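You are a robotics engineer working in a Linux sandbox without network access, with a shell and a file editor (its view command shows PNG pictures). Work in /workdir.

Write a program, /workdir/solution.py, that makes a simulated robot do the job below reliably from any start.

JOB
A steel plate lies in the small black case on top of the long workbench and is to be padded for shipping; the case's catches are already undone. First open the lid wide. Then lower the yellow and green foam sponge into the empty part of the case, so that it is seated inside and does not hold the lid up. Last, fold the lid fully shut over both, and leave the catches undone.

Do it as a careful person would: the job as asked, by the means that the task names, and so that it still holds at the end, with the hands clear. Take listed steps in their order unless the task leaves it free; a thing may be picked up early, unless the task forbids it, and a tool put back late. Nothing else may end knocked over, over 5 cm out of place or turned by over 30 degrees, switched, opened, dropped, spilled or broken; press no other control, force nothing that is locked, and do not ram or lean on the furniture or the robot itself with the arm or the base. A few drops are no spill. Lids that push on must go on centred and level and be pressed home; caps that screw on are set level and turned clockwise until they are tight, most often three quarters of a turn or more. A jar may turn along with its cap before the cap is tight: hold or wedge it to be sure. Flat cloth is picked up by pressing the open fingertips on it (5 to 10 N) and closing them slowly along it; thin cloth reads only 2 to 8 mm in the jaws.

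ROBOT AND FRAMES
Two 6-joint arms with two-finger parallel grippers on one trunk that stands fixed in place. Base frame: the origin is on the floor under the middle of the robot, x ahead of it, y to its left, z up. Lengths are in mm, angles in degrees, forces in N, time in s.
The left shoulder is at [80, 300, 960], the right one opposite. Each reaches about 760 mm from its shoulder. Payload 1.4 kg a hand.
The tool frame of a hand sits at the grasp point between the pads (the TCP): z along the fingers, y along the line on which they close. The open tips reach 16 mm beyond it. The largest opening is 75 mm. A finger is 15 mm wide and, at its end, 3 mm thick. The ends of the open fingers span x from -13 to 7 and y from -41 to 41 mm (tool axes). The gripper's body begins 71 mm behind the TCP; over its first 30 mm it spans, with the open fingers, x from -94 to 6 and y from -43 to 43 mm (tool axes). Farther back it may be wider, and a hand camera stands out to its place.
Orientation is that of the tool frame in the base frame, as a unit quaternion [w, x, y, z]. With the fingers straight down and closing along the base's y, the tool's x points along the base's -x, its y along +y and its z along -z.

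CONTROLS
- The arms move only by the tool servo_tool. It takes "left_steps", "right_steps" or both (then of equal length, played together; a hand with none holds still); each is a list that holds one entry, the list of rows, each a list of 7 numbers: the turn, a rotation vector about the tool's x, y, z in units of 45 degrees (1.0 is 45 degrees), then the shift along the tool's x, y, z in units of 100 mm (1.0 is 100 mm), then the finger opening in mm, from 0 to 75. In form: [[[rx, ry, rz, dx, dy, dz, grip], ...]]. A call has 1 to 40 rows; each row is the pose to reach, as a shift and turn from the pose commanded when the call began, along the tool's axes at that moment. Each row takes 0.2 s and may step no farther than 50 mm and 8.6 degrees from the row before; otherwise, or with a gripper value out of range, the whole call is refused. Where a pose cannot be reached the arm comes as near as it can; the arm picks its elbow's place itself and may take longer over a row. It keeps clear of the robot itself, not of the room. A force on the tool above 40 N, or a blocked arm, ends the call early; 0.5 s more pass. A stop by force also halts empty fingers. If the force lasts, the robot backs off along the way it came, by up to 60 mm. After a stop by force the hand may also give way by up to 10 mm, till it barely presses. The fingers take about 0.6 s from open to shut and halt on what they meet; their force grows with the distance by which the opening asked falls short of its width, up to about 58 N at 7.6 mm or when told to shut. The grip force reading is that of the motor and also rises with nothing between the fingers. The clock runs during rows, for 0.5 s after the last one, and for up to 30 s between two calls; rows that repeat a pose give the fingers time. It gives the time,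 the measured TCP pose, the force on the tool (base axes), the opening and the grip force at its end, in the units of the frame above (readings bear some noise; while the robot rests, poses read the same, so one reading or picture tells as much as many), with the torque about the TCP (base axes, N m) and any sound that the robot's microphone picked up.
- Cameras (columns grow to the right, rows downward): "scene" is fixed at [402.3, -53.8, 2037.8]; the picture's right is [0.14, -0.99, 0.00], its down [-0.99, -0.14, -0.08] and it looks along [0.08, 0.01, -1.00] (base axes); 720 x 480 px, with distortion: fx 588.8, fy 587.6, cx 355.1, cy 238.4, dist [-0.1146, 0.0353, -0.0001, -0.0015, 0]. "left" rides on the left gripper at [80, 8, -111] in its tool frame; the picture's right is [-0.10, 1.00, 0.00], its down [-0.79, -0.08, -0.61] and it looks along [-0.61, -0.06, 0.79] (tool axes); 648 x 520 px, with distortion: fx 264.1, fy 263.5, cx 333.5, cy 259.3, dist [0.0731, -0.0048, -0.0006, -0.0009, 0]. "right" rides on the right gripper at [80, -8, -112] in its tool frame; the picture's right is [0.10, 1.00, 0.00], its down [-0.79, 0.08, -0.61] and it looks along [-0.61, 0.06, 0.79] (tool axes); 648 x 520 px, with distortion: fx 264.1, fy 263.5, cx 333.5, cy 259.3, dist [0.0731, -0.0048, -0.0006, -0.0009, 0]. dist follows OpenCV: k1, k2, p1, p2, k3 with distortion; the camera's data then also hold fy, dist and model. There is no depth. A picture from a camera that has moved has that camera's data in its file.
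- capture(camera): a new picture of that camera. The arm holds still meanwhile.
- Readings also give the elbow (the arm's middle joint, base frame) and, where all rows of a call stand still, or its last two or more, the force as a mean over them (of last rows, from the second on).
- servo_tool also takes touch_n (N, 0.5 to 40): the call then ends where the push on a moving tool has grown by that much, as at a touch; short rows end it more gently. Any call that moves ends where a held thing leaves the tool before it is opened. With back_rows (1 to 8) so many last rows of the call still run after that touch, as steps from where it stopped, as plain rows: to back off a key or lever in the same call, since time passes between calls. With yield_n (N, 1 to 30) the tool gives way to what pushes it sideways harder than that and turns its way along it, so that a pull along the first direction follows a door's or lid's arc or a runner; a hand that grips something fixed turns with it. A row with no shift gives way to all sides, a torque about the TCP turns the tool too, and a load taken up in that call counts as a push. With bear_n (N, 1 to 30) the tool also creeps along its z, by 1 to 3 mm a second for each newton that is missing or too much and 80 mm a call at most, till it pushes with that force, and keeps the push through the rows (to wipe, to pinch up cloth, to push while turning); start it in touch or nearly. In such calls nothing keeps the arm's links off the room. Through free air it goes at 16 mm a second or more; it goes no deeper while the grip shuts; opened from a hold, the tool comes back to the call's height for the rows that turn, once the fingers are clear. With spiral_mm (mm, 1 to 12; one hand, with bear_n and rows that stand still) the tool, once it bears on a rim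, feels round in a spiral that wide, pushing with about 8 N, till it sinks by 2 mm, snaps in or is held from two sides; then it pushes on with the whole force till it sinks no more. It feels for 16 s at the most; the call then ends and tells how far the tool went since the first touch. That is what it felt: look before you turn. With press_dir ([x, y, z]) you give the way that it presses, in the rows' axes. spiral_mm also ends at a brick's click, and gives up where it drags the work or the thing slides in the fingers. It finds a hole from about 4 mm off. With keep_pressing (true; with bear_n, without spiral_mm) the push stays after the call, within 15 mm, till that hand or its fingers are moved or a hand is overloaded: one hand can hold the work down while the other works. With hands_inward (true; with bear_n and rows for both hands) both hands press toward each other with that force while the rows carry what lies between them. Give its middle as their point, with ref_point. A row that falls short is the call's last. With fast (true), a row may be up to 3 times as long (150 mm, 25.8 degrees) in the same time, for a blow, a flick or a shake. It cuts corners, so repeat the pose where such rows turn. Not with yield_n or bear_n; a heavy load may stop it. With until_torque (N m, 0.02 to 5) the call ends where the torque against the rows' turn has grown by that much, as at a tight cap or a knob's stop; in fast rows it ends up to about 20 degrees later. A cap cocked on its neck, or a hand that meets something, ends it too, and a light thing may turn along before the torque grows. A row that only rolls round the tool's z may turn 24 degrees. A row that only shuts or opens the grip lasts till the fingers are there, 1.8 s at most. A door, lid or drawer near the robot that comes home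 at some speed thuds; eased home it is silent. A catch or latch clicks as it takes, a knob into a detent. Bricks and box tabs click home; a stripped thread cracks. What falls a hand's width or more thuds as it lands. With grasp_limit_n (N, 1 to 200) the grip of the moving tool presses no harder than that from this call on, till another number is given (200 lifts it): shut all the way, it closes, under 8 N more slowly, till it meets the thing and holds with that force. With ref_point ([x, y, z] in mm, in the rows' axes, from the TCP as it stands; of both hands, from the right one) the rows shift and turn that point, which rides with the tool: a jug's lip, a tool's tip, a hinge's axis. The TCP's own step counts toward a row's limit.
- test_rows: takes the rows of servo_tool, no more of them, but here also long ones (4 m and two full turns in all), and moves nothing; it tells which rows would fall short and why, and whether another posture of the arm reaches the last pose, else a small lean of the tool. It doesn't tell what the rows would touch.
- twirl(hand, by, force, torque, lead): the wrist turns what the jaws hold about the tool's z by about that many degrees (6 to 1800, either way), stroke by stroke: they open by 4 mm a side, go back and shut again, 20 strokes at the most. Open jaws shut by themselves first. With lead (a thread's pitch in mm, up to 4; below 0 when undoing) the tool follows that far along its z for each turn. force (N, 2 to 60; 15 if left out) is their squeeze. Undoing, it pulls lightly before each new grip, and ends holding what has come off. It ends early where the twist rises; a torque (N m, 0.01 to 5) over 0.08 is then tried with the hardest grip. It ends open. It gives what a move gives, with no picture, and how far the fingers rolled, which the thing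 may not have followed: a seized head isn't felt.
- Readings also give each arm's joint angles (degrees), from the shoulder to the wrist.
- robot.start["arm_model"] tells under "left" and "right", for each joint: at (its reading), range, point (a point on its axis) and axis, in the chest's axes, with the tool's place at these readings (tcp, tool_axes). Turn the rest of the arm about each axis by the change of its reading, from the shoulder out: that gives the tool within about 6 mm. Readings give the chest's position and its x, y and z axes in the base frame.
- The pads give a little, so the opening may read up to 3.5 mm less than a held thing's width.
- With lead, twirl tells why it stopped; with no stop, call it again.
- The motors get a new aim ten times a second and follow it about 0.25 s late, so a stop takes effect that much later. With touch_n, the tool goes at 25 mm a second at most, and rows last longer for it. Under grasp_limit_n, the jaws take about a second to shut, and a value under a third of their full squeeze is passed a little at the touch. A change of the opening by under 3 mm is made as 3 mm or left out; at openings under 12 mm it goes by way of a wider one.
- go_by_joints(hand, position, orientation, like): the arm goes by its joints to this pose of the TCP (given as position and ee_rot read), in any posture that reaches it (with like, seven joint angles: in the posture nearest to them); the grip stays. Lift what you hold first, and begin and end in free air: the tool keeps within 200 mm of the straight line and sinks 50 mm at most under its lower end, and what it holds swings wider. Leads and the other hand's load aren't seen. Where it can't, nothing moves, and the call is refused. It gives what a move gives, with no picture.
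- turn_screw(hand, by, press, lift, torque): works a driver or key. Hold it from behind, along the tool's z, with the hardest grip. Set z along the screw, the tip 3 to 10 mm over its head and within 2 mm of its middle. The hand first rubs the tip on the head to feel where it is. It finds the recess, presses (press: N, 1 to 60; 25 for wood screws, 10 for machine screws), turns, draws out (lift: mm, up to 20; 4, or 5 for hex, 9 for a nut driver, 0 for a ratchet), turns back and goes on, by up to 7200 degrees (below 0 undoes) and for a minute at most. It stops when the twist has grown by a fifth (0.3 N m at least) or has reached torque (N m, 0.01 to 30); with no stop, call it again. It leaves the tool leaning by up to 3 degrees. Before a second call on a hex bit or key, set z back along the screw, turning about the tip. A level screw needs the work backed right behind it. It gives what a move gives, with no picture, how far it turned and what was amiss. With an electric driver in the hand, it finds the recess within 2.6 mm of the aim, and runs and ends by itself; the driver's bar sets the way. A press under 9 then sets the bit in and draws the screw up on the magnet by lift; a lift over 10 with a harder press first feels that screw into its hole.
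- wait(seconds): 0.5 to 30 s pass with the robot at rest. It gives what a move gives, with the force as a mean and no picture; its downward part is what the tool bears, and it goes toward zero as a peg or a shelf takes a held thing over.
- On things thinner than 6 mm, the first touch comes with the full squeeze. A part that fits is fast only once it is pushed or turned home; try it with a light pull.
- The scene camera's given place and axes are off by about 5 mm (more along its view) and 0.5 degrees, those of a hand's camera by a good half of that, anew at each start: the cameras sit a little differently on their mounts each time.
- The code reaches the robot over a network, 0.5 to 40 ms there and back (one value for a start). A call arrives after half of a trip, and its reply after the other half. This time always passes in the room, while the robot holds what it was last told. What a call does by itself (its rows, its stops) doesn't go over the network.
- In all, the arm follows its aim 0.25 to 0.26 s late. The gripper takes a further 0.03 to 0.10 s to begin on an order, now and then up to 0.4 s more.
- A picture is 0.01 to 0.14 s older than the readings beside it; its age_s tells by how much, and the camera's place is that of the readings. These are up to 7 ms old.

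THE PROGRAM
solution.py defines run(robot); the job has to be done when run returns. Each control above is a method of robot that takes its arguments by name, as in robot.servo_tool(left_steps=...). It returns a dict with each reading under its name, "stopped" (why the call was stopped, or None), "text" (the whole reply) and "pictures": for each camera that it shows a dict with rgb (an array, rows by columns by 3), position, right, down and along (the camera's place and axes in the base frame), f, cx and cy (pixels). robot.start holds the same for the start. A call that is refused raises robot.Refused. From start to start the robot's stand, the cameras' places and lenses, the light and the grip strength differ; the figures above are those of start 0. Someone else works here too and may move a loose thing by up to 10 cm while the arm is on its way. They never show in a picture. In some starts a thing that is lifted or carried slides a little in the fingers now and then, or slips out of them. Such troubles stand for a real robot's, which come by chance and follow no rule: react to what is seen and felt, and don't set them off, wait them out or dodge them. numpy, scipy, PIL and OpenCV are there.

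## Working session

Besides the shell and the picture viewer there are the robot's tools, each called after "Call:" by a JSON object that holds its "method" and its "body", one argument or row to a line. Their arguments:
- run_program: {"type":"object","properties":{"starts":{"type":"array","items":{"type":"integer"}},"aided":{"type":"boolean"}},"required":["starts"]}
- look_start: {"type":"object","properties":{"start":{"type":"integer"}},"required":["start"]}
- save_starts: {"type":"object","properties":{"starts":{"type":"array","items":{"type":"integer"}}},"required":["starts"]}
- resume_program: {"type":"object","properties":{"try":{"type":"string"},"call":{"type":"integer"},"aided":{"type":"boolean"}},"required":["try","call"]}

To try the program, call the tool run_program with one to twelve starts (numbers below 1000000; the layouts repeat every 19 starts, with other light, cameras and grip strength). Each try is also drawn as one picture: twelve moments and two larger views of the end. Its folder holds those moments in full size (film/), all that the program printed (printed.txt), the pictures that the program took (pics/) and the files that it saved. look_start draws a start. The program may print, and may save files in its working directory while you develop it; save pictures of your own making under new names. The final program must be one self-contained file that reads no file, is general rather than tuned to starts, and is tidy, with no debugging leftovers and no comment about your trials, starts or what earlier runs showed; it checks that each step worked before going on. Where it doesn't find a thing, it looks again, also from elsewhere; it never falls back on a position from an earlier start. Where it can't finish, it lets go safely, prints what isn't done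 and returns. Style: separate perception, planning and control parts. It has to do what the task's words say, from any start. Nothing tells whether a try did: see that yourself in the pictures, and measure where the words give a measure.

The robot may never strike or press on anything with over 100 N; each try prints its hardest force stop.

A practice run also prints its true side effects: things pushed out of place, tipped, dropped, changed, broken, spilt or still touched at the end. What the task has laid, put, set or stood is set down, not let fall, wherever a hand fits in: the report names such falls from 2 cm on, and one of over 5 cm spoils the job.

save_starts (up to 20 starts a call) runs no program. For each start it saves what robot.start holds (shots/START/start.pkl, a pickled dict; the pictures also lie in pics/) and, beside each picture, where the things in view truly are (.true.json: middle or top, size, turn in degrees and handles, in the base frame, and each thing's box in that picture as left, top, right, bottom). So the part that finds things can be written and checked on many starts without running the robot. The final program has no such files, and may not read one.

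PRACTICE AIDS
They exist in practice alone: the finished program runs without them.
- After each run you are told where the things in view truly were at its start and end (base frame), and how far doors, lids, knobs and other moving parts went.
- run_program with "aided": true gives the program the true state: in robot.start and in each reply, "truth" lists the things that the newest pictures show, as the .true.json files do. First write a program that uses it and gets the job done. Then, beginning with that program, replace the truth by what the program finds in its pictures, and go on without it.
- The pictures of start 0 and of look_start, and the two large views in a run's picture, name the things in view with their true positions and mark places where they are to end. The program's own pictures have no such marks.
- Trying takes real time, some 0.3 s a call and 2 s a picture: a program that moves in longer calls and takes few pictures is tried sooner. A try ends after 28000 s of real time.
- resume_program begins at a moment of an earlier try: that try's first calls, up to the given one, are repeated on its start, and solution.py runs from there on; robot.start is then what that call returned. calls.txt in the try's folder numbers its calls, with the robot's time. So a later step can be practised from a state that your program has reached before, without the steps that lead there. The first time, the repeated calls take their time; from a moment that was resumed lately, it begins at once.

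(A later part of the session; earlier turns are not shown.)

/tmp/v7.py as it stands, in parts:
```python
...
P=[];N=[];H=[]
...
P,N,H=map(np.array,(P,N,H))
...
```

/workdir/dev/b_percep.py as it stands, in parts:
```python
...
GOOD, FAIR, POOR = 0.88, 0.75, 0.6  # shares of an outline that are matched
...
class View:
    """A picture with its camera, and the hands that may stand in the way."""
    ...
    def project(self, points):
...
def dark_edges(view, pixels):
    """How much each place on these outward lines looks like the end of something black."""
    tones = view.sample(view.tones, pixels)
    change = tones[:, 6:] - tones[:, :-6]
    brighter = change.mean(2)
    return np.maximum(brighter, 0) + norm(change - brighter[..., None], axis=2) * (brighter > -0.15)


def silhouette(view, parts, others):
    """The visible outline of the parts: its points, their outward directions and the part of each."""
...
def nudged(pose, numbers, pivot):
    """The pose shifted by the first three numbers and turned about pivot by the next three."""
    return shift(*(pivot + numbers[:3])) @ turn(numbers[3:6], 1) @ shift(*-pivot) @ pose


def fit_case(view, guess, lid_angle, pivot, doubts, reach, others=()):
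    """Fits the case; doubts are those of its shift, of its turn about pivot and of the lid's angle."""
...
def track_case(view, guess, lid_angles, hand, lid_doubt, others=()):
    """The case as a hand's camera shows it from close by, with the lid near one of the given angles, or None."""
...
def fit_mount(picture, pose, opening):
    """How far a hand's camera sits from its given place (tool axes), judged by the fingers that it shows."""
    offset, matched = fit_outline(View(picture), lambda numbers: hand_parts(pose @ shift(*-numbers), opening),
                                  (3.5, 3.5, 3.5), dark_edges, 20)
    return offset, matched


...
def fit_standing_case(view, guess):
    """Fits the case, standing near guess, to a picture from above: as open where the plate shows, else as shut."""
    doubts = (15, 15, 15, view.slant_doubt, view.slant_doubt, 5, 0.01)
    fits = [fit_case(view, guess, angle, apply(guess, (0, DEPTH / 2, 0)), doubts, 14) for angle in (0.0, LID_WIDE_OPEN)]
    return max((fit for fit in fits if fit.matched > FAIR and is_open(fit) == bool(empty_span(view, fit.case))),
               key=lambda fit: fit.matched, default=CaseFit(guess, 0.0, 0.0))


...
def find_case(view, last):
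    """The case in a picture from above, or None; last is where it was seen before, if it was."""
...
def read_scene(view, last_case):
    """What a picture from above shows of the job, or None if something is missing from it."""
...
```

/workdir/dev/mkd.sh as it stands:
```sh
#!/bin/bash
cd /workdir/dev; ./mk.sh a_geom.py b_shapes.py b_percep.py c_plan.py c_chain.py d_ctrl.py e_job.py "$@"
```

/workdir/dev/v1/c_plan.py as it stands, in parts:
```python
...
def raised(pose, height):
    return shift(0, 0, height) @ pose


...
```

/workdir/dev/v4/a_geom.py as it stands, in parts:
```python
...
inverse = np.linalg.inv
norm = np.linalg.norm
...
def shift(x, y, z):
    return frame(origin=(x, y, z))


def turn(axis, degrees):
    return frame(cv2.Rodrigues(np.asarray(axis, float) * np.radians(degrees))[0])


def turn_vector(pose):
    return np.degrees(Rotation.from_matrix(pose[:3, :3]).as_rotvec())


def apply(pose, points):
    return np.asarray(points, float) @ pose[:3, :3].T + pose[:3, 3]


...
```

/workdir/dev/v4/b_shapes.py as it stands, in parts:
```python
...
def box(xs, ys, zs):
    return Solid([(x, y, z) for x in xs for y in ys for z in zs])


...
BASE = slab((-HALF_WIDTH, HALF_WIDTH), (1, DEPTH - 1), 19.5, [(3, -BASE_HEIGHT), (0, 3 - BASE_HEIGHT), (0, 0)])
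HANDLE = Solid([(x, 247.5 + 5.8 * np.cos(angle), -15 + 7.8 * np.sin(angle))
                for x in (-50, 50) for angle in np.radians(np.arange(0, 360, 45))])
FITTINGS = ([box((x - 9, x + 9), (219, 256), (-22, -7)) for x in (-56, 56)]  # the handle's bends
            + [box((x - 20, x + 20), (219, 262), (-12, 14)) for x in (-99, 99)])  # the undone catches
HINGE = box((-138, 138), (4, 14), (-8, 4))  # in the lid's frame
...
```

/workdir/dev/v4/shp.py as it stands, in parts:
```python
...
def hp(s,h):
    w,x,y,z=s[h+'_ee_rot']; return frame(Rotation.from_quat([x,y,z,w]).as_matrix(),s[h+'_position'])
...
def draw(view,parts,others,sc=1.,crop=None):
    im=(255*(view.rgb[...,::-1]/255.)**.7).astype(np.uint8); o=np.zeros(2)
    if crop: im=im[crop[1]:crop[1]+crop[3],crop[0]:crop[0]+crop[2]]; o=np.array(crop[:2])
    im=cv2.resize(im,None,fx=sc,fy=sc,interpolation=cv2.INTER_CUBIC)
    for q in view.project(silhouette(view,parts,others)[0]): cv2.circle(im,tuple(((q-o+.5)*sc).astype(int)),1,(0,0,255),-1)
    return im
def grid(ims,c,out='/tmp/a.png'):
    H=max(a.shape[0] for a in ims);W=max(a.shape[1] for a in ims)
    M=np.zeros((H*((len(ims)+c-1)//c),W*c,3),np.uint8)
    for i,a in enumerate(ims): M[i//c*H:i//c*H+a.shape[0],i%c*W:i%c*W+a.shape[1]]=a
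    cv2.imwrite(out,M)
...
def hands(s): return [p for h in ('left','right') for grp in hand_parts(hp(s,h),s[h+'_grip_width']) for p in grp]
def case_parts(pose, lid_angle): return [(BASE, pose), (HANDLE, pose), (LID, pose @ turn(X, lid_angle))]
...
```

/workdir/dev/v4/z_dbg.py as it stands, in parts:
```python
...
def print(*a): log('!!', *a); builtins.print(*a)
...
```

View /workdir/runs/030_start528491/film.png

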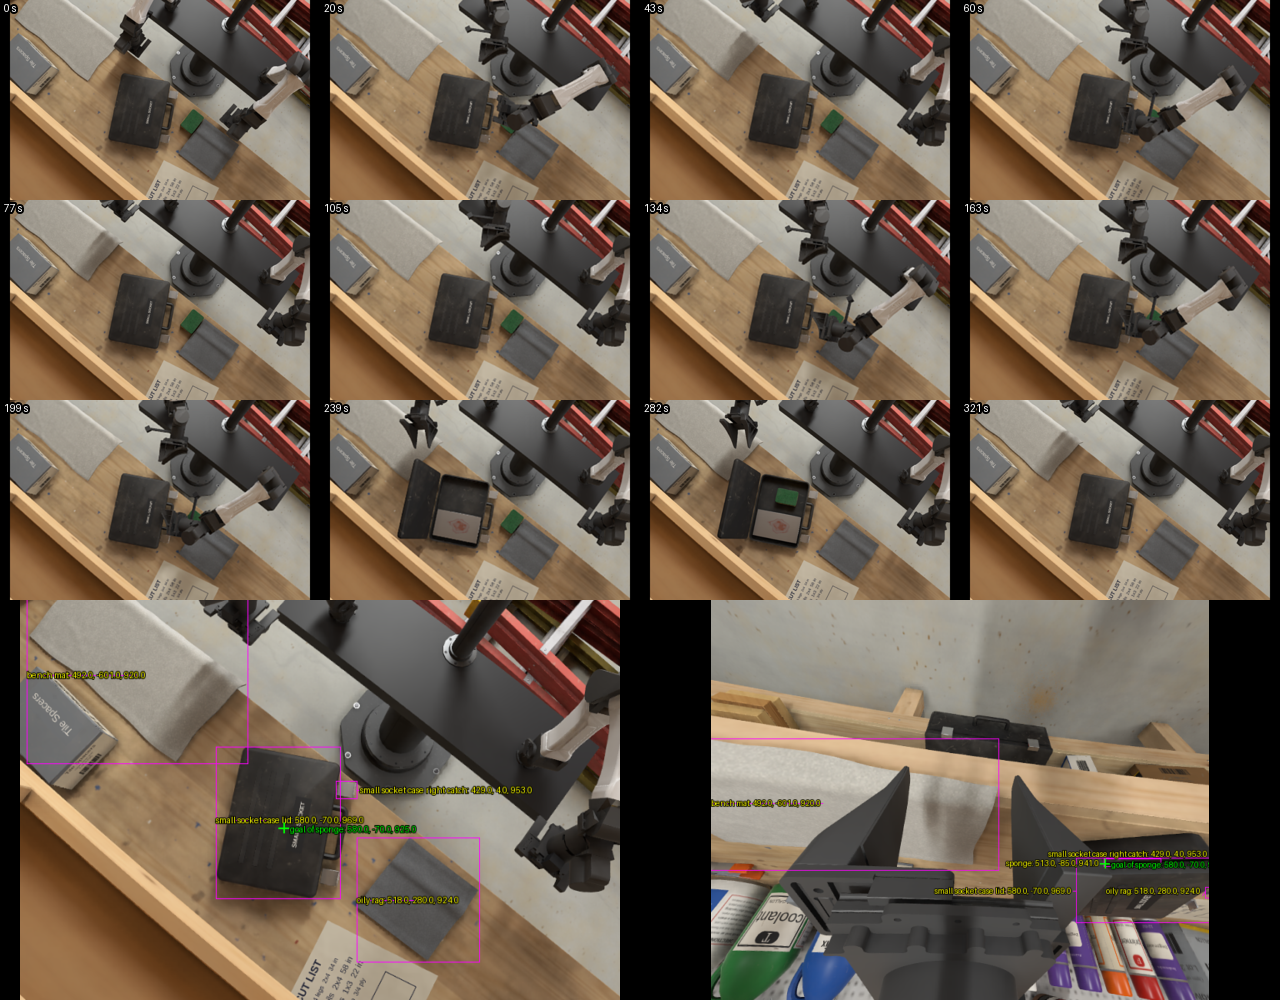

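```bash
cd /workdir; dev/mkd.sh z_dbg.py; cut -c1-60 runs/030_start402653/calls.txt | awk '{d=$2-p; p=$2; if (d>5.5) print $0, d}'
```

```text
6 9.3 s servo_tool 6.2
11 21.0 s servo_tool 6.2
34 94.7 s servo_tool 32.6
60 163.6 s servo_tool 30.7
```

Call:
{"method": "run_program", "body": {
  "starts": [528491,402653],
  "aided": true
}}

```text
start 528491: the program ran to its end; ended at 186 s after 101 calls; force stops 0; side effects: none; picture: runs/031_start528491/film.png
truly, at the start (base frame, mm): small socket case lid middle [580.0, -70.0, 969.0], turned to -0.0 degrees (shut 0.0, open 105.0); sponge middle [470.0, 140.0, 936.0]; oily rag middle [518.0, 280.0, 924.0], its own corners [[613.0, 382.0, 923.0], [417.0, 376.0, 925.0], [422.0, 179.0, 924.0], [619.0, 182.0, 923.0]], 100% lying open; small socket case right catch middle [428.0, 4.0, 953.0], turned to 80.0 degrees (shut 0.0, open 80.0); bench mat middle [492.0, -601.0, 920.0], its own corners [[624.0, -347.0, 923.0], [376.0, -347.0, 903.0], [377.0, -847.0, 892.0], [617.0, -848.0, 923.0]], 96% lying open; small socket case middle [571.0, -53.0, 939.0], turned -152.0 degrees; small socket case left catch middle [603.0, 97.0, 953.0], turned to 80.0 degrees (shut 0.0, open 80.0); nailer case left catch middle [546.0, -181.0, 540.0], turned to -0.0 degrees (shut 0.0, open 80.0); nailer case right catch middle [546.0, -459.0, 540.0], turned to -0.0 degrees (shut 0.0, open 80.0)
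truly, at the end (base frame, mm): small socket case lid middle [580.0, -70.0, 969.0], turned to -0.0 degrees (shut 0.0, open 105.0); sponge middle [512.0, -83.0, 941.0]; small socket case top [580.0, -70.0, 925.0], turned -152.0 degrees; oily rag middle [518.0, 280.0, 924.0], its own corners [[613.0, 382.0, 923.0], [417.0, 376.0, 925.0], [422.0, 179.0, 924.0], [619.0, 182.0, 923.0]], 100% lying open; bench mat middle [492.0, -601.0, 920.0], its own corners [[624.0, -347.0, 923.0], [376.0, -347.0, 903.0], [377.0, -847.0, 892.0], [617.0, -848.0, 923.0]], 96% lying open; small socket case right catch middle [428.0, 4.0, 953.0], turned to 80.0 degrees (shut 0.0, open 80.0)
truly, parts that move: small socket case lid turns from 0 (shut) to 105 (open) degrees: -0 at the start, -0 to 105 on the way, -0 at the end; small socket case right catch turns from 0 (shut) to 80 (open) degrees: 80 at the start, 80 to 80 on the way, 80 at the end; small socket case left catch turns from 0 (shut) to 80 (open) degrees: 80 at the start, 80 to 80 on the way, 80 at the end; nailer case left catch turns from 0 (shut) to 80 (open) degrees: -0 at the start, -0 to -0 on the way, -0 at the end; nailer case right catch turns from 0 (shut) to 80 (open) degrees: -0 at the start, -0 to -0 on the way, -0 at the end; palm sander switch turns from 0 (shut) to 50 (open) degrees: -0 at the start, -0 to -0 on the way, -0 at the end
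Starting the step over: something is in the left hand's way.

start 402653: the program ran to its end; ended at 197 s after 85 calls; force stops 0; side effects: none; picture: runs/031_start402653/film.png
truly, at the start (base frame, mm): small socket case lid middle [530.0, -20.0, 969.0], turned to -0.0 degrees (shut 0.0, open 105.0); sponge middle [420.0, 190.0, 936.0]; oily rag middle [468.0, 330.0, 924.0], its own corners [[563.0, 432.0, 923.0], [367.0, 426.0, 925.0], [372.0, 229.0, 924.0], [569.0, 232.0, 923.0]], 100% lying open; bench mat middle [442.0, -551.0, 920.0], its own corners [[574.0, -297.0, 923.0], [326.0, -297.0, 903.0], [327.0, -797.0, 892.0], [567.0, -798.0, 923.0]], 96% lying open; small socket case right catch middle [378.0, 54.0, 953.0], turned to 80.0 degrees (shut 0.0, open 80.0); small socket case left catch middle [553.0, 147.0, 953.0], turned to 80.0 degrees (shut 0.0, open 80.0); small socket case middle [521.0, -3.0, 939.0], turned -152.0 degrees; steel plate middle [591.0, 12.0, 931.0], turned -62.0 degrees; paper cut list middle [710.0, 360.0, 920.0], its own corners [[787.0, 519.0, 920.0], [575.0, 474.0, 920.0], [633.0, 201.0, 920.0], [845.0, 246.0, 920.0]], 100% lying open
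truly, at the end (base frame, mm): small socket case lid middle [530.0, -20.0, 969.0], turned to -0.0 degrees (shut 0.0, open 105.0); sponge middle [462.0, -31.0, 941.0]; small socket case top [530.0, -20.0, 925.0], turned -152.0 degrees; oily rag middle [468.0, 330.0, 924.0], its own corners [[563.0, 432.0, 923.0], [367.0, 426.0, 925.0], [372.0, 229.0, 924.0], [569.0, 232.0, 923.0]], 100% lying open; bench mat middle [442.0, -551.0, 920.0], its own corners [[574.0, -297.0, 923.0], [326.0, -297.0, 903.0], [327.0, -797.0, 892.0], [567.0, -798.0, 923.0]], 96% lying open; small socket case right catch middle [378.0, 54.0, 953.0], turned to 80.0 degrees (shut 0.0, open 80.0); small socket case left catch middle [553.0, 147.0, 953.0], turned to 80.0 degrees (shut 0.0, open 80.0); palm sander switch middle [520.0, 764.0, 1022.0], turned to -0.0 degrees (shut 0.0, open 50.0)
truly, parts that move: small socket case lid turns from 0 (shut) to 105 (open) degrees: -0 at the start, -0 to 105 on the way, -0 at the end; small socket case right catch turns from 0 (shut) to 80 (open) degrees: 80 at the start, 80 to 80 on the way, 80 at the end; small socket case left catch turns from 0 (shut) to 80 (open) degrees: 80 at the start, 80 to 80 on the way, 80 at the end; palm sander switch turns from 0 (shut) to 50 (open) degrees: -0 at the start, -0 to -0 on the way, -0 at the end
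```

```bash
cd /workdir; head -42 runs/031_start528491/log.txt | cut -c1-150; echo; grep -E 'find_case|track_case|mount' runs/031_start402653/log.txt | cut -c1-140; ls runs/031_start528491/*.pkl | head -12
```

```text
    fit_mount [3.2 3.8 0.3] 0.85
#1 t2.5 l [ 303  300 1012] e[ 0 -1 -3] 0.5 g75.0/0.0 el93 lid=-0 sp=[470,140,936],y0,p0,r0 case=[571,-53,939],-152
#2 t4.0 l [ 270  399 1016] e[ 0 -1  1] 0.9 g75.0/0.1 el106 lid=-0 sp=[470,140,936],y0,p0,r0 case=[571,-53,939],-152
    fit_mount [3.5 3.5 0.6] 0.96
    fit_mount [-2.1  4.2  0.6] 0.62
#4 t6.4 r [ 306 -297 1013] e[ 0  1 -2] 0.3 g75.0/0.1 el93 lid=-0 sp=[470,140,936],y0,p0,r0 case=[571,-53,939],-152
#5 t8.0 r [ 271 -400 1014] e[1 0 0] 0.7 g75.0/0.1 el106 lid=-0 sp=[470,140,936],y0,p0,r0
    fit_mount [-2.2  4.3  1. ] 0.98
    find_case [ 625.2 -181.   964.2] 28.0 ang -0 m 0.99
#8 t14.5 r [ 333 -166 1070] e[-1  1  2] 0.5 g58.0/0.1 el158 lid=-0 sp=[470,140,936],y0,p0,r0 case=[571,-53,939],-152
#9 t16.0 r [ 353 -128 1021] e[1 1 2] 0.5 g58.0/0.1 el164 lid=-0 sp=[470,140,936],y0,p0,r0 case=[571,-53,939],-152
    track_case [-0.3  5.5  6.8] [0.6 0.9 0.7] ang -0.6 m 0.90 tcp [-217.   170.5   56. ]
#11 t19.9 l [ 489   72 1038] e[-2  3  0] 0.7 g50.0/0.2 el71 lid=-0 sp=[470,140,936],y0,p0,r0 case=[571,-53,939],-152
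    track_case [12.7 -7.2 -7.3] [1.2 5.8 3.2] ang -0.0 m 0.80 tcp [ -8.2 301.3  85.8]
#13 t25.9 l [ 526   21 1010] e[-2  1  8] 0.5 g50.0/0.0 el74 lid=-0 sp=[470,140,936],y0,p0,r0 case=[571,-53,939],-152
    track_case [-10.2  18.7   8.8] [-2.2  0.3 -1. ] ang -0.0 m 0.91 tcp [ -1.4 214.6  54.3]
#15 t27.9 l [ 527   24 1008] e[ 8 -8 19] 4.3 g49.7/0.1 el81 lid=-0 sp=[470,140,936],y0,p0,r0 case=[571,-53,939],-152
#16 t29.8 l [ 525   26 1006] e[ 15 -12  47] 9.4 g49.4/0.1 el87 lid=-0 sp=[470,140,936],y0,p0,r0 case=[571,-53,939],-152
!! Starting the step over: something is in the left hand's way.
#17 t30.7 l [ 524   25 1008] e[-1 -1  2] 0.7 g49.9/0.1 el87 lid=-0 sp=[470,140,936],y0,p0,r0 case=[571,-53,939],-152
#18 t32.6 l [ 505   71 1031] e[ 4 -2 -4] 0.6 g50.0/0.1 el92 lid=-0 sp=[470,140,936],y0,p0,r0 case=[571,-53,939],-152
#19 t36.6 l [ 272  398 1014] e[ 2 -2 -1] 0.5 g75.0/0.1 el106 lid=-0 sp=[470,140,936],y0,p0,r0 case=[571,-53,939],-152
#20 t38.4 r [ 301 -157 1028] e[1 1 3] 0.5 g58.0/0.1 el170 lid=-0 sp=[470,140,936],y0,p0,r0 case=[571,-53,939],-152
#21 t42.9 r [ 268 -400 1014] e[-2  0 -1] 0.3 g75.0/0.0 el107 lid=-0 sp=[470,140,936],y0,p0,r0
    find_case [ 625.2 -181.2  963.9] 28.0 ang -0 m 1.00
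#23 t48.1 r [ 334 -166 1070] e[0 0 2] 0.3 g58.0/0.1 el158 lid=-0 sp=[470,140,936],y0,p0,r0 case=[571,-53,939],-152
#24 t49.6 r [ 353 -128 1021] e[0 0 2] 0.2 g58.0/0.0 el165 lid=-0 sp=[470,140,936],y0,p0,r0 case=[571,-53,939],-152
    track_case [-0.3  5.4  6.7] [0.8 0.9 0.7] ang -0.7 m 0.91 tcp [-217.7  170.2   56.5]
#26 t53.5 l [ 489   72 1038] e[-2  2  0] 0.8 g50.0/0.0 el71 lid=-0 sp=[470,140,936],y0,p0,r0 case=[571,-53,939],-152
    track_case [ 9.5 12.6 11.5] [3.7 7.2 3.8] ang 0.0 m 0.69 tcp [-15.1 280.6  67.7]
#28 t60.0 l [ 524   41 1024] e[0 0 6] 0.5 g50.0/0.1 el70 lid=-0 sp=[470,140,936],y0,p0,r0 case=[571,-53,939],-152
    track_case [-9.  -3.5 -5. ] [-4.6 -1.2 -1.4] ang -0.0 m 0.94 tcp [  8.6 233.7  66.7]
#30 t62.1 l [518  34 982] e[ 3  2 -3] 0.9 g50.0/0.1 el83 lid=-0 sp=[470,140,936],y0,p0,r0 case=[571,-53,939],-152
#31 t63.2 l [515  27 974] e[ 2  1 -3] 0.4 g50.0/0.1 el85 lid=-0 sp=[470,140,936],y0,p0,r0 case=[571,-53,939],-152
#32 t65.1 l [519  20 978] e[-4  7 -5] 2.2 g50.2/0.5 el84 lid=-0 sp=[470,140,936],y0,p0,r0 case=[571,-53,939],-152
#33 t68.5 l [522  21 994] e[ -5   8 -19] 4.2 g50.2/1.1 el80 lid=2.3 sp=[470,140,936],y0,p0,r0 case=[571,-53,939],-152
#34 t72.0 l [ 533   10 1050] e[-3  6 -8] 1.8 g50.1/0.7 el65 lid=18.2 sp=[470,140,936],y0,p0,r0 case=[571,-53,939],-152
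    track_case [ 3.5  5.6 -3.8] [ 0.7 -0.   0.5] ang 16.9 m 0.99 tcp [-223.8  167.3   59.1]
#36 t74.5 r [ 387 -102 1022] e[-2 -1 -5] 0.7 g58.0/0.0 el156 lid=18.2 sp=[470,140,936],y0,p0,r0 case=[571,-53,939],-152
#37 t75.4 r [ 390 -100 1027] e[-1  0 -4] 0.4 g58.0/0.0 el155 lid=18.2 sp=[470,140,936],y0,p0,r0 case=[571,-53,939],-152
    track_case [ 4.8  2.1 -3.2] [-0.  -0.4  0.1] ang 18.0 m 1.00 tcp [-182.6  174.    69.3]
#39 t78.0 r [ 434  -78 1028] e[-3 -1 -4] 0.8 g58.0/0.1 el146 lid=18.3 sp=[470,140,936],y0,p0,r0 case=[571,-53,939],-152

    fit_mount [ 6.7  1.4 -1.6] 0.93
    fit_mount [1.2 2.1 1.7] 0.95
    find_case [ 585.1 -125.   963.4] 28.1 ang -0 m 0.94
    track_case [-0.7  3.4  0.6] [ 4.   2.5 -0.7] ang -0.2 m 0.97 tcp [-215.5  172.4   64.4]
    track_case [ 2.4  7.6 -9.2] [ 1.7  2.1 -0. ] ang 0.0 m 0.98 tcp [ -6.6 283.4  89.5]
    track_case [ 0.8 -3.7  2.5] [-0.2  0.5 -0.3] ang 0.0 m 0.94 tcp [  0.5 237.8  57.8]
    track_case [ 0.6  1.3 -1. ] [ 0.1 -0.1  0.2] ang 15.4 m 0.96 tcp [-216.5  170.6   64.2]
    track_case [-0.2  1.6 -0.4] [-0.1 -0.2 -0.2] ang 15.6 m 0.99 tcp [-178.4  172.6   63.2]
    track_case [-2.   1.2  3. ] [ 0.4 -0.8  0.3] ang 46.4 m 0.95 tcp [-129.2  110.4  137. ]
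    track_case [-3.3  0.9  2.1] [0.6 0.1 0. ] ang 84.0 m 0.95 tcp [-129.9    3.4  179.1]
    find_case [ 586.  -126.7  950.6] 28.1 ang 105 m 0.81
    track_case [  2.1   8.6 -10.6] [1.3 2.2 0.5] ang 105.0 m 1.00 tcp [-31.8 349.5  57.4]
    find_case [ 585.9 -126.6  951.2] 28.1 ang 105 m 0.83
    track_case [-6.4  5.7  9.9] [-1.6 -0.7 -0.3] ang 104.9 m 0.91 tcp [-218.2  -69.7  164.8]
    track_case [ 1.1  2.1 -0.1] [0.1 0.5 0.4] ang 104.7 m 0.96 tcp [-180.9  -61.3  174.9]
    track_case [ 3.1  1.2 -2.5] [-0.2  0.7 -0. ] ang 77.3 m 0.99 tcp [-131.7   33.3  186.6]
    track_case [ 5.   0.6 -1.9] [ 0.6  0.4 -0.8] ang 43.9 m 0.92 tcp [-136.1  124.5  142.9]
    track_case [-2.   4.2  0.4] [ 3.9  2.4 -0.6] ang -0.1 m 0.95 tcp [-216.1  171.5   61.7]
    find_case [ 585.2 -125.   963.6] 28.2 ang -0 m 0.95
runs/031_start528491/snap003_left.pkl
runs/031_start528491/snap006_right.pkl
runs/031_start528491/snap007_scene.pkl
runs/031_start528491/snap010_right.pkl
runs/031_start528491/snap012_left.pkl
runs/031_start528491/snap014_left.pkl
runs/031_start528491/snap022_scene.pkl
runs/031_start528491/snap025_right.pkl
runs/031_start528491/snap027_left.pkl
runs/031_start528491/snap029_left.pkl
runs/031_start528491/snap035_right.pkl
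runs/031_start528491/snap038_right.pkl
```

```bash
cd /workdir; cat > /tmp/v8.py <<'E'
exec(open('/workdir/dev/shp.py').read()); exec(open('/workdir/dev/c_plan.py').read())
d='/workdir/runs/031_start528491'
s=pickle.load(open(d+'/snap007_scene.pkl','rb')); sc=read_scene(View(s['pictures']['scene'],hands(s)),None); G=sc.case
print(G[:3,3])
s0=pickle.load(open(d+'/snap003_left.pkl','rb')); mo=fit_mount(s0['pictures']['left'],hp(s0,'left'),s0['left_grip_width'])[0]
s=pickle.load(open(d+'/snap012_left.pkl','rb')); v=View(s['pictures']['left'],hands(s),hp(s,'left')[:3,:3]@mo,False); piv=hp(s,'left')[:3,3]
ims=[draw(v,case_parts(G,0),[(x,G) for x in FITTINGS],1.2)]
fine=(5,5,5,1.5,1.5,1.5,.01); F=[fit_case(v,G,0,piv,fine,16)]
for o in np.vstack([np.zeros(3), np.eye(3), -np.eye(3)]):
    r=fit_case(v,shift(*16*o)@G,0,piv,(18,18,12,4,4,4,.01),55); F.append(fit_case(v,r.case,0,piv,fine,10))
for f in F: print(round(f.matched,2),apply(f.case@inverse(G),piv)-piv,turn_vector(f.case@inverse(G)),apply(inverse(f.case),piv))
f=max(F,key=lambda f:f.matched); ims.append(draw(v,case_parts(f.case,0),[(x,f.case) for x in FITTINGS],1.2))
d='/workdir/runs/031_start402653'
fs=sorted(glob.glob(d+'/snap*_scene.pkl'))
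s=pickle.load(open(fs[0],'rb')); v=View(s['pictures']['scene'],hands(s)); G=read_scene(v,None).case
f=find_case(v,None); c=v.project(apply(f.case,(0,80,0))).astype(int); crop=(c[0]-130,c[1]-105,260,210)
ims.append(draw(v,case_parts(f.case,0),[(x,f.case) for x in FITTINGS],3,crop))
s=pickle.load(open(fs[1],'rb')); v=View(s['pictures']['scene'],hands(s)); f=fit_standing_case(v,G); print(f.matched,f.case[:3,3])
ims.append(draw(v,case_parts(f.case,105),[(x,f.case) for x in FITTINGS],3,crop))
grid(ims,2)
E
python3 /tmp/v8.py
```

```text
[ 625.18 -181.6   958.  ]
0.41 [ 1.49  0.56 -2.32] [1.43 0.36 1.02] [ -2.09 288.43  82.32]
0.55 [9.81 3.65 0.54] [ 2.8   3.13 -0.55] [-10.9  289.38  79.1 ]
0.49 [12.18  5.66  0.51] [ 2.78  3.59 -1.21] [-13.93 288.54  79.01]
0.5 [11.09  7.49  2.87] [ 3.    2.81 -1.03] [-13.75 286.3   76.99]
0.51 [11.77  5.24  2.05] [ 3.05  3.01 -1.35] [-13.35 288.59  77.63]
0.5 [9.76 4.25 1.12] [ 2.85  3.02 -0.57] [-11.12 288.79  78.58]
0.8 [12.67 -7.17 -7.27] [1.2  5.82 3.15] [ -8.17 301.29  85.81]
0.64 [  4.61 -10.57  -8.24] [1.6  3.29 0.8 ] [  0.23 300.05  87.67]
0.8115942028985508 [ 585.97 -126.66  950.62]
```

View /tmp/a.png

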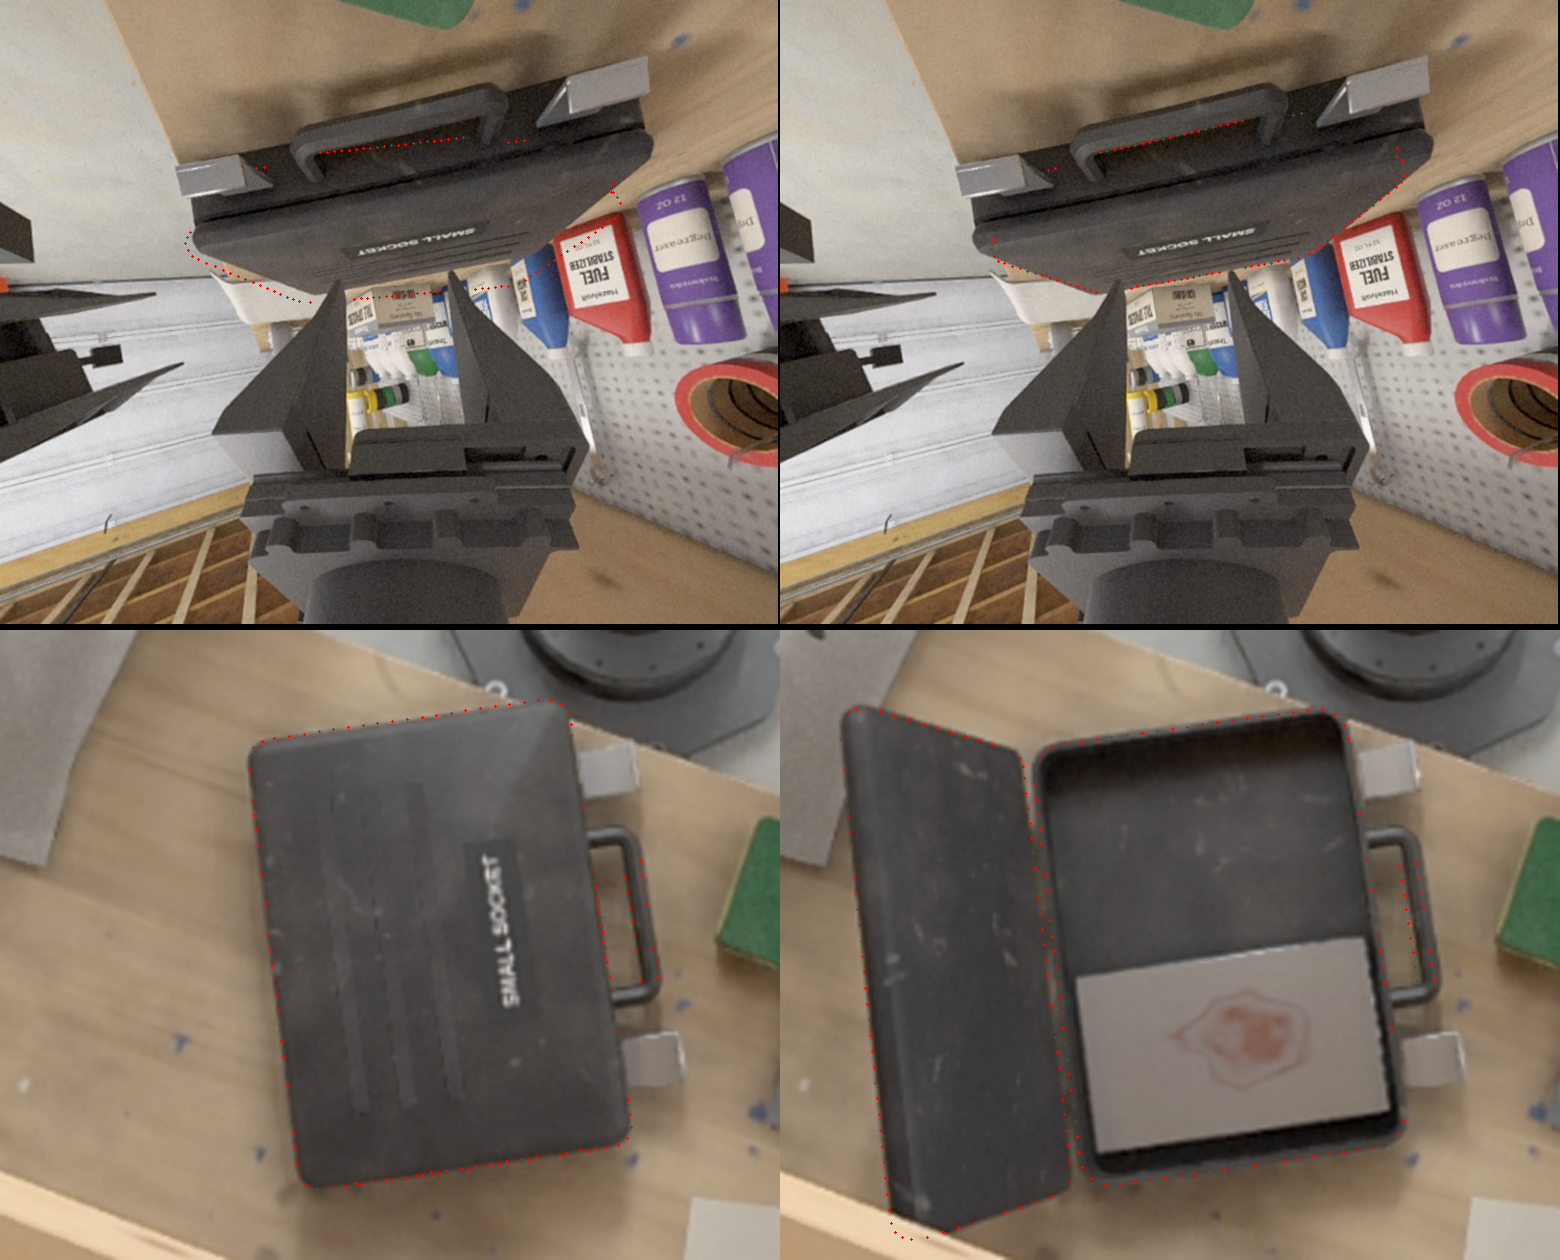

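```bash
cd /workdir; echo find_case; grep -h find_case runs/02[1-9]_start*/log.txt runs/031*/log.txt | grep -oE 'ang -?[0-9]+ m [0-9.]+' | sort -k4 -n | head -12 | tr '\n' ';'; echo; echo track; grep track_case runs/0[12][0-9]_start*/log.txt runs/031*/log.txt | grep -E ' m 0\.(8[0-7]|[0-7])' | cut -c6-160 | tail -20
cat > /tmp/v9.py <<'E'
exec(open('/workdir/dev/shp.py').read()); exec(open('/workdir/dev/c_plan.py').read())
ims=[]
for d in ('031_start402653','029_start104729'):
    fs=sorted(glob.glob(f'/workdir/runs/{d}/snap*_scene.pkl'))
    s=pickle.load(open(fs[0],'rb')); v=View(s['pictures']['scene'],hands(s)); G=read_scene(v,None).case
    s=pickle.load(open(fs[1],'rb')); v=View(s['pictures']['scene'],hands(s)); f=fit_standing_case(v,G); print(f.matched,f.case[:3,3])
    for dz in (-12,-6,0,6,12):
        for reach in (14,6):
            g=fit_case(v,raised(G,dz),105,apply(G,(0,110,0)),(15,15,15,.01,.01,5,.01),reach); print(dz,reach,round(g.matched,2),g.case[:3,3])
    c=v.project(apply(f.case,(0,80,0))).astype(int); crop=(c[0]-110,c[1]-100,210,200)
    im=draw(v,[(HANDLE,f.case)],[(BASE,f.case)]*0+[(box((-300,300),(-300,300),(100,101)),f.case)],4,crop)
    lid=f.case@turn(X,105); P,N,O=silhouette(v,case_parts(f.case,105),[(x,f.case) for x in FITTINGS]+[(HINGE,lid)])
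    px=v.project(P); out=v.project(P+.5*N)-px; out/=norm(out,axis=1,keepdims=True); off=np.arange(-3.5,3.6,.5)
    E=dark_edges(v,px[:,None]+off[:,None]*out[:,None]); off=off[3:-3]; b=E.argmax(1)
    for q,k,e in zip(px,b,E.max(1)):
        col=(255,0,0) if e<=.2 else (0,0,255) if abs(off[k])>=1.5 else (0,255,0)
        cv2.circle(im,tuple(((q-crop[:2]+.5)*4).astype(int)),2,col,-1)
    ims.append(im)
grid(ims,2)
E
python3 /tmp/v9.py
```

```text
find_case
ang 105 m 0.79;ang 105 m 0.80;ang 105 m 0.80;ang 105 m 0.80;ang 105 m 0.81;ang 105 m 0.82;ang 105 m 0.83;ang 105 m 0.84;ang 105 m 0.85;ang 105 m 0.85;ang 105 m 0.85;ang 105 m 0.85;
track
019_start20/log.txt:    track_case [6.1 4.1 7. ] [ 0.  -3.6 -2.7] ang 105.0 m 0.86 tcp [-29.7 354.9  42.7]
019_start22/log.txt:    track_case [-1.9 29.6 -0.7] [-2.2  1.4 -6.3] ang 13.3 m 0.85 tcp [-139.9  148.4   53.4]
019_start26/log.txt:    track_case [ 6.2 -1.1  6.4] [ 0.9 -5.4 -1.2] ang 105.0 m 0.84 tcp [-27.  359.2  43.9]
019_start27/log.txt:    track_case [-2.8 -5.6 -7.6] [ 2.3 -3.3  2.6] ang 45.3 m 0.87 tcp [-126.1  126.2  147.9]
021_start2718/log.txt:    track_case [-0.5 -1.2  4.8] [ 0.5 -3.8 -1.7] ang 105.0 m 0.84 tcp [-20.1 356.7  44.9]
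021_start299792/log.txt:    track_case [ 0.2 12.2  7.9] [-1.  -2.8 -1.7] ang 105.0 m 0.82 tcp [-26.2 345.4  39.5]
023_start1/log.txt:    track_case [-1.5  0.8  5.9] [ 0.1 -4.1 -2. ] ang 105.0 m 0.83 tcp [-20.5 355.1  43.1]
023_start4/log.txt:    track_case [-5.9 -7.7 24. ] [-0.6 -5.4 -0.5] ang 105.0 m 0.84 tcp [-14.8 359.8  25.7]
025_start1/log.txt:    track_case [-1.   1.4  6.3] [-0.  -4.  -2.1] ang 105.0 m 0.87 tcp [-21.8 353.3  44.1]
026_start0/log.txt:    track_case [-4.3  1.9  0.3] [-0.   0.3  0.3] ang 105.0 m 0.82 tcp [-48.  264.1  40.9]
026_start1/log.txt:    track_case [-0.7  2.5  6.2] [ 0.  -4.  -2.2] ang 105.0 m 0.87 tcp [-21.  354.3  42.9]
026_start4/log.txt:    track_case [-6.1 -7.1 23.9] [-0.6 -5.3 -0.5] ang 105.0 m 0.82 tcp [-15.1 359.7  25.7]
026_start5/log.txt:    track_case [  0.6 -17.3 -10.2] [1.1 2.8 0.3] ang 105.0 m 0.85 tcp [-14.7 370.1  58. ]
028_start4/log.txt:    track_case [-6.  -7.2 24. ] [-0.7 -5.4 -0.5] ang 105.0 m 0.80 tcp [-14.3 357.7  25.4]
029_start104729/log.txt:    track_case [-9.6 -6.9  4.9] [ 0.3 -4.  -0.8] ang 105.0 m 0.80 tcp [-12.9 357.8  43.6]
029_start27182/log.txt:    track_case [-3.8  2.   3.4] [-1.7  0.5  0.1] ang 105.0 m 0.86 tcp [-23.5 352.9  46.4]
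029_start38411/log.txt:    track_case [-4.4 -3.9  3.8] [-2.   0.5  0.3] ang 105.0 m 0.82 tcp [-19.5 357.9  47.7]
029_start93701/log.txt:    track_case [ 1.8 -1.2  3.4] [-1.7  0.2  0.1] ang 105.0 m 0.87 tcp [-25.9 357.1  44.7]
031_start528491/log.txt:    track_case [12.7 -7.2 -7.3] [1.2 5.8 3.2] ang -0.0 m 0.80 tcp [ -8.2 301.3  85.8]
031_start528491/log.txt:    track_case [ 9.5 12.6 11.5] [3.7 7.2 3.8] ang 0.0 m 0.69 tcp [-15.1 280.6  67.7]
0.8115942028985508 [ 585.97 -126.66  950.62]
-12 14 0.88 [ 585.16 -128.7   944.48]
-12 6 0.86 [ 584.44 -129.9   940.75]
-6 14 0.81 [ 586.04 -127.06  949.34]
-6 6 0.82 [ 586.02 -126.94  949.76]
0 14 0.81 [ 585.97 -126.66  950.62]
0 6 0.8 [ 586.   -126.74  950.46]
6 14 0.89 [ 585.81 -126.    953.31]
6 6 0.85 [ 585.94 -126.07  952.82]
12 14 0.89 [ 585.72 -125.87  954.08]
12 6 0.87 [ 585.73 -125.77  954.25]
0.9366197183098591 [ 639.85 -215.2   961.21]
-12 14 0.96 [ 640.21 -215.95  959.94]
-12 6 0.97 [ 640.03 -215.83  959.9 ]
-6 14 0.94 [ 640.03 -215.53  960.59]
-6 6 0.97 [ 639.97 -215.6   960.34]
0 14 0.94 [ 639.85 -215.2   961.21]
0 6 0.96 [ 639.92 -215.5   960.57]
6 14 0.93 [ 639.73 -215.    961.67]
6 6 0.99 [ 639.66 -215.07  961.49]
12 14 0.93 [ 639.51 -214.56  962.47]
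12 6 0.95 [ 639.69 -214.86  961.85]
```

View /tmp/a.png

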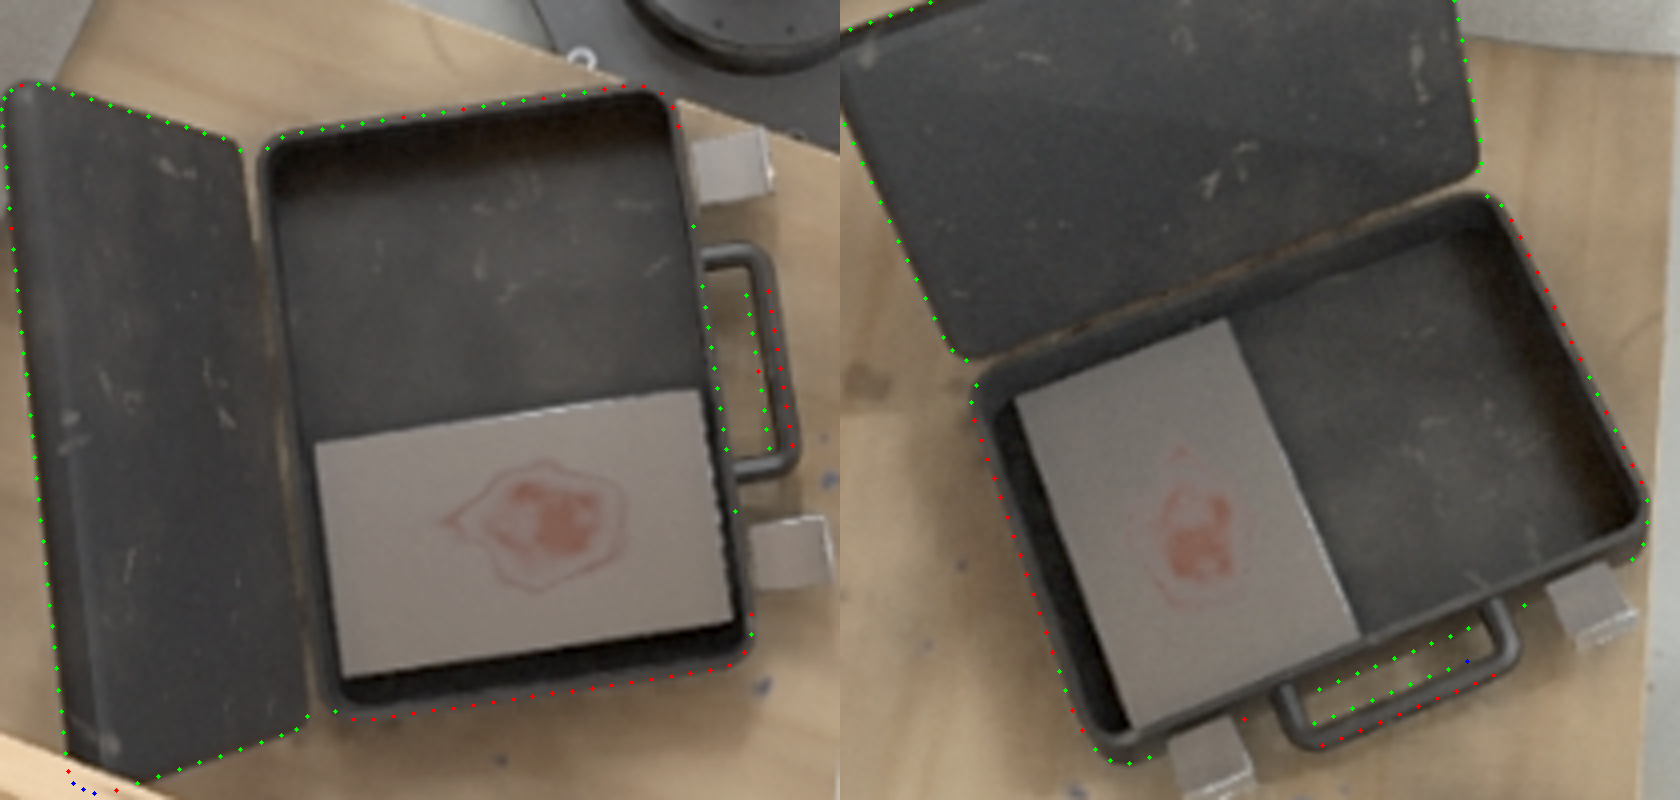

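```bash
cd /workdir; cat > dev/bench_make.py <<'E'
exec(open('/workdir/dev/shp.py').read()); exec(open('/workdir/dev/c_plan.py').read())
import sys,re
from multiprocessing import Pool
STANDS=[shift(*o)@turn(Z,28) for o in ((632,-167,958),(632,-217,958),(582,-117,958))]
def work(d):
    out=[]
    L=open(d+'/log.txt').read().split('\n')
    o=np.array([float(x) for x in re.findall(r'-?\d+\.?\d*',next(l for l in L if 'find_case' in l))[:2]])
    C=min(STANDS,key=lambda c:norm(c[:2,3]-o)); mo={}
    seen=set()
    for f in sorted(glob.glob(d+'/snap*.pkl')):
        cam=f[:-4].split('_')[-1]
        if cam=='scene': continue
        s=pickle.load(open(f,'rb')); P=hp(s,cam)
        if cam not in mo or mo[cam][1]<GOOD: 
            m=fit_mount(s['pictures'][cam],P,s[cam+'_grip_width'])
            if cam not in mo or m[1]>mo[cam][1]: mo[cam]=m
        t=apply(inverse(C),P[:3,3]); g=s[cam+'_grip_width']; kind=None
        if cam=='left' and abs(g-50)<1: kind,ang,ld=('front' if t[1]>265 else 'hook'),0,.01
        if cam=='right' and abs(g-58)<1 and t[0]<-195: kind,ang,ld=('side',0,4) if t[1]>100 and 'front' not in seen else ('high',105,5) if t[1]<0 else (None,0,0)
        if not kind or kind in seen: continue
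        seen.add(kind)
        v=View(s['pictures'][cam],hands(s),P[:3,:3]@mo[cam][0],False); piv=P[:3,3]; rng=np.random.default_rng(0)
        best=track_case(v,C,(ang,),piv,ld)
        for k in range(12):
            if best and best.matched>.9: break
            r=track_case(v,nudged(C,rng.normal(size=6)*[12,12,12,3,3,3],piv),(ang,),piv,ld)
            if r and (not best or r.matched>best.matched): best=r
        if best:
            out.append(dict(f=f,cam=cam,mo=mo[cam][0],kind=kind,ang=ang,ld=ld,C=C,ref=best.case,m=best.matched))
            print(f[14:],kind,round(best.matched,2),apply(best.case@inverse(C),piv)-piv,turn_vector(best.case@inverse(C)),flush=True)
    return out
ds=sorted(glob.glob('/workdir/runs/029_start*')+glob.glob('/workdir/runs/031_start*')+glob.glob('/workdir/runs/021_start*')+glob.glob('/workdir/runs/026_start*'))
with Pool(2) as p: R=sum(p.map(work,ds,1),[])
pickle.dump(R,open('/tmp/bench.pkl','wb'))
E
OMP_NUM_THREADS=1 OPENBLAS_NUM_THREADS=1 timeout 560 python3 dev/bench_make.py > /tmp/bm.txt; grep front /tmp/bm.txt; grep -E '528491' /tmp/bm.txt; wc -l /tmp/bm.txt
```

```text
021_start123457/snap010_left.pkl front 0.95 [ 1.46 -3.2   6.96] [-1.38 -1.51  0.1 ]
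021_start1041/snap010_left.pkl front 0.98 [ 1.53 -4.14  4.38] [ 0.06 -2.67 -0.4 ]
021_start2718/snap012_left.pkl front 0.98 [ 1.13 -8.12  3.98] [ 0.25 -3.12 -1.87]
021_start299792/snap012_left.pkl front 0.98 [-1.23 -7.53  6.73] [-1.29 -2.4  -1.56]
021_start31415/snap010_left.pkl front 1.0 [-0.5  -5.29  5.  ] [-1.86 -1.76 -1.26]
021_start40417/snap012_left.pkl front 0.99 [ -2.95 -12.95  18.94] [-2.96 -5.64 -0.73]
021_start52903/snap012_left.pkl front 0.98 [  2.35 -11.93   6.36] [ 0.52 -4.78 -1.5 ]
021_start67011/snap010_left.pkl front 0.96 [ 1.17 -6.15  2.91] [ 0.06 -1.83 -1.25]
026_start0/snap012_left.pkl front 0.99 [ 2.35 -4.53  5.43] [-1.94 -0.25  0.98]
026_start1/snap012_left.pkl front 0.96 [-0.2  -7.7   5.26] [-0.29 -3.6  -2.52]
026_start2/snap010_left.pkl front 0.98 [-1.44 -3.45  2.86] [-2.06  0.36 -0.73]
026_start3/snap012_left.pkl front 0.98 [-0.72 -8.87  8.39] [-0.18 -3.6   0.24]
026_start4/snap012_left.pkl front 0.99 [ -2.7  -12.26  18.74] [-3.46 -5.7  -1.17]
029_start104729/snap012_left.pkl front 0.93 [ 0.97 -7.2   5.34] [-0.31 -3.21 -1.77]
029_start16180/snap010_left.pkl front 0.97 [ 1.53 -3.83 -5.27] [ 0.74  0.15 -1.31]
026_start5/snap010_left.pkl front 0.98 [ 4.15 -3.36 -7.77] [ 1.29  2.59 -0.02]
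029_start215443/snap010_left.pkl front 0.96 [-0.71 -3.92  2.83] [-2.   -0.64 -0.95]
029_start27182/snap012_left.pkl front 0.97 [-0.7  -3.11  3.14] [-1.69  0.54 -0.09]
029_start326011/snap012_left.pkl front 0.98 [ 3.12 -3.1  -2.65] [0.69 1.43 1.39]
029_start38411/snap012_left.pkl front 0.98 [-1.26 -2.65  3.12] [-1.91  0.69 -0.2 ]
029_start49157/snap012_left.pkl front 0.96 [ -3.49 -12.49  19.03] [-3.36 -5.91 -1.25]
029_start60221/snap012_left.pkl front 0.98 [ 0.28 -7.79  5.51] [-1.08 -2.35 -1.24]
029_start71993/snap010_left.pkl front 0.98 [-0.01 -4.76  2.24] [-1.75 -0.03 -0.8 ]
029_start5003/snap012_left.pkl front 0.97 [-2.04  2.28 -8.56] [-1.19  5.71  2.12]
029_start82519/snap010_left.pkl front 0.95 [-0.08 -3.25  2.04] [-1.79  0.07 -0.88]
029_start93701/snap012_left.pkl front 0.97 [-0.42 -3.01  2.69] [-1.74  0.35 -0.21]
031_start402653/snap010_left.pkl front 0.98 [ 4.73 -0.55 -9.41] [1.64 2.09 0.04]
031_start528491/snap012_left.pkl front 0.98 [ 0.15  2.31 -9.54] [-0.64  5.78  2.1 ]
031_start528491/snap010_right.pkl side 0.9 [-1.76  1.98  0.79] [0.72 0.47 0.65]
031_start528491/snap012_left.pkl front 0.98 [ 0.15  2.31 -9.54] [-0.64  5.78  2.1 ]
031_start528491/snap014_left.pkl hook 0.91 [-3.62 -0.99 -2.46] [-0.98  6.19  2.03]
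031_start528491/snap079_right.pkl high 0.97 [-1.35  1.14  0.61] [ 0.59 -0.06  1.24]
106 /tmp/bm.txt
```

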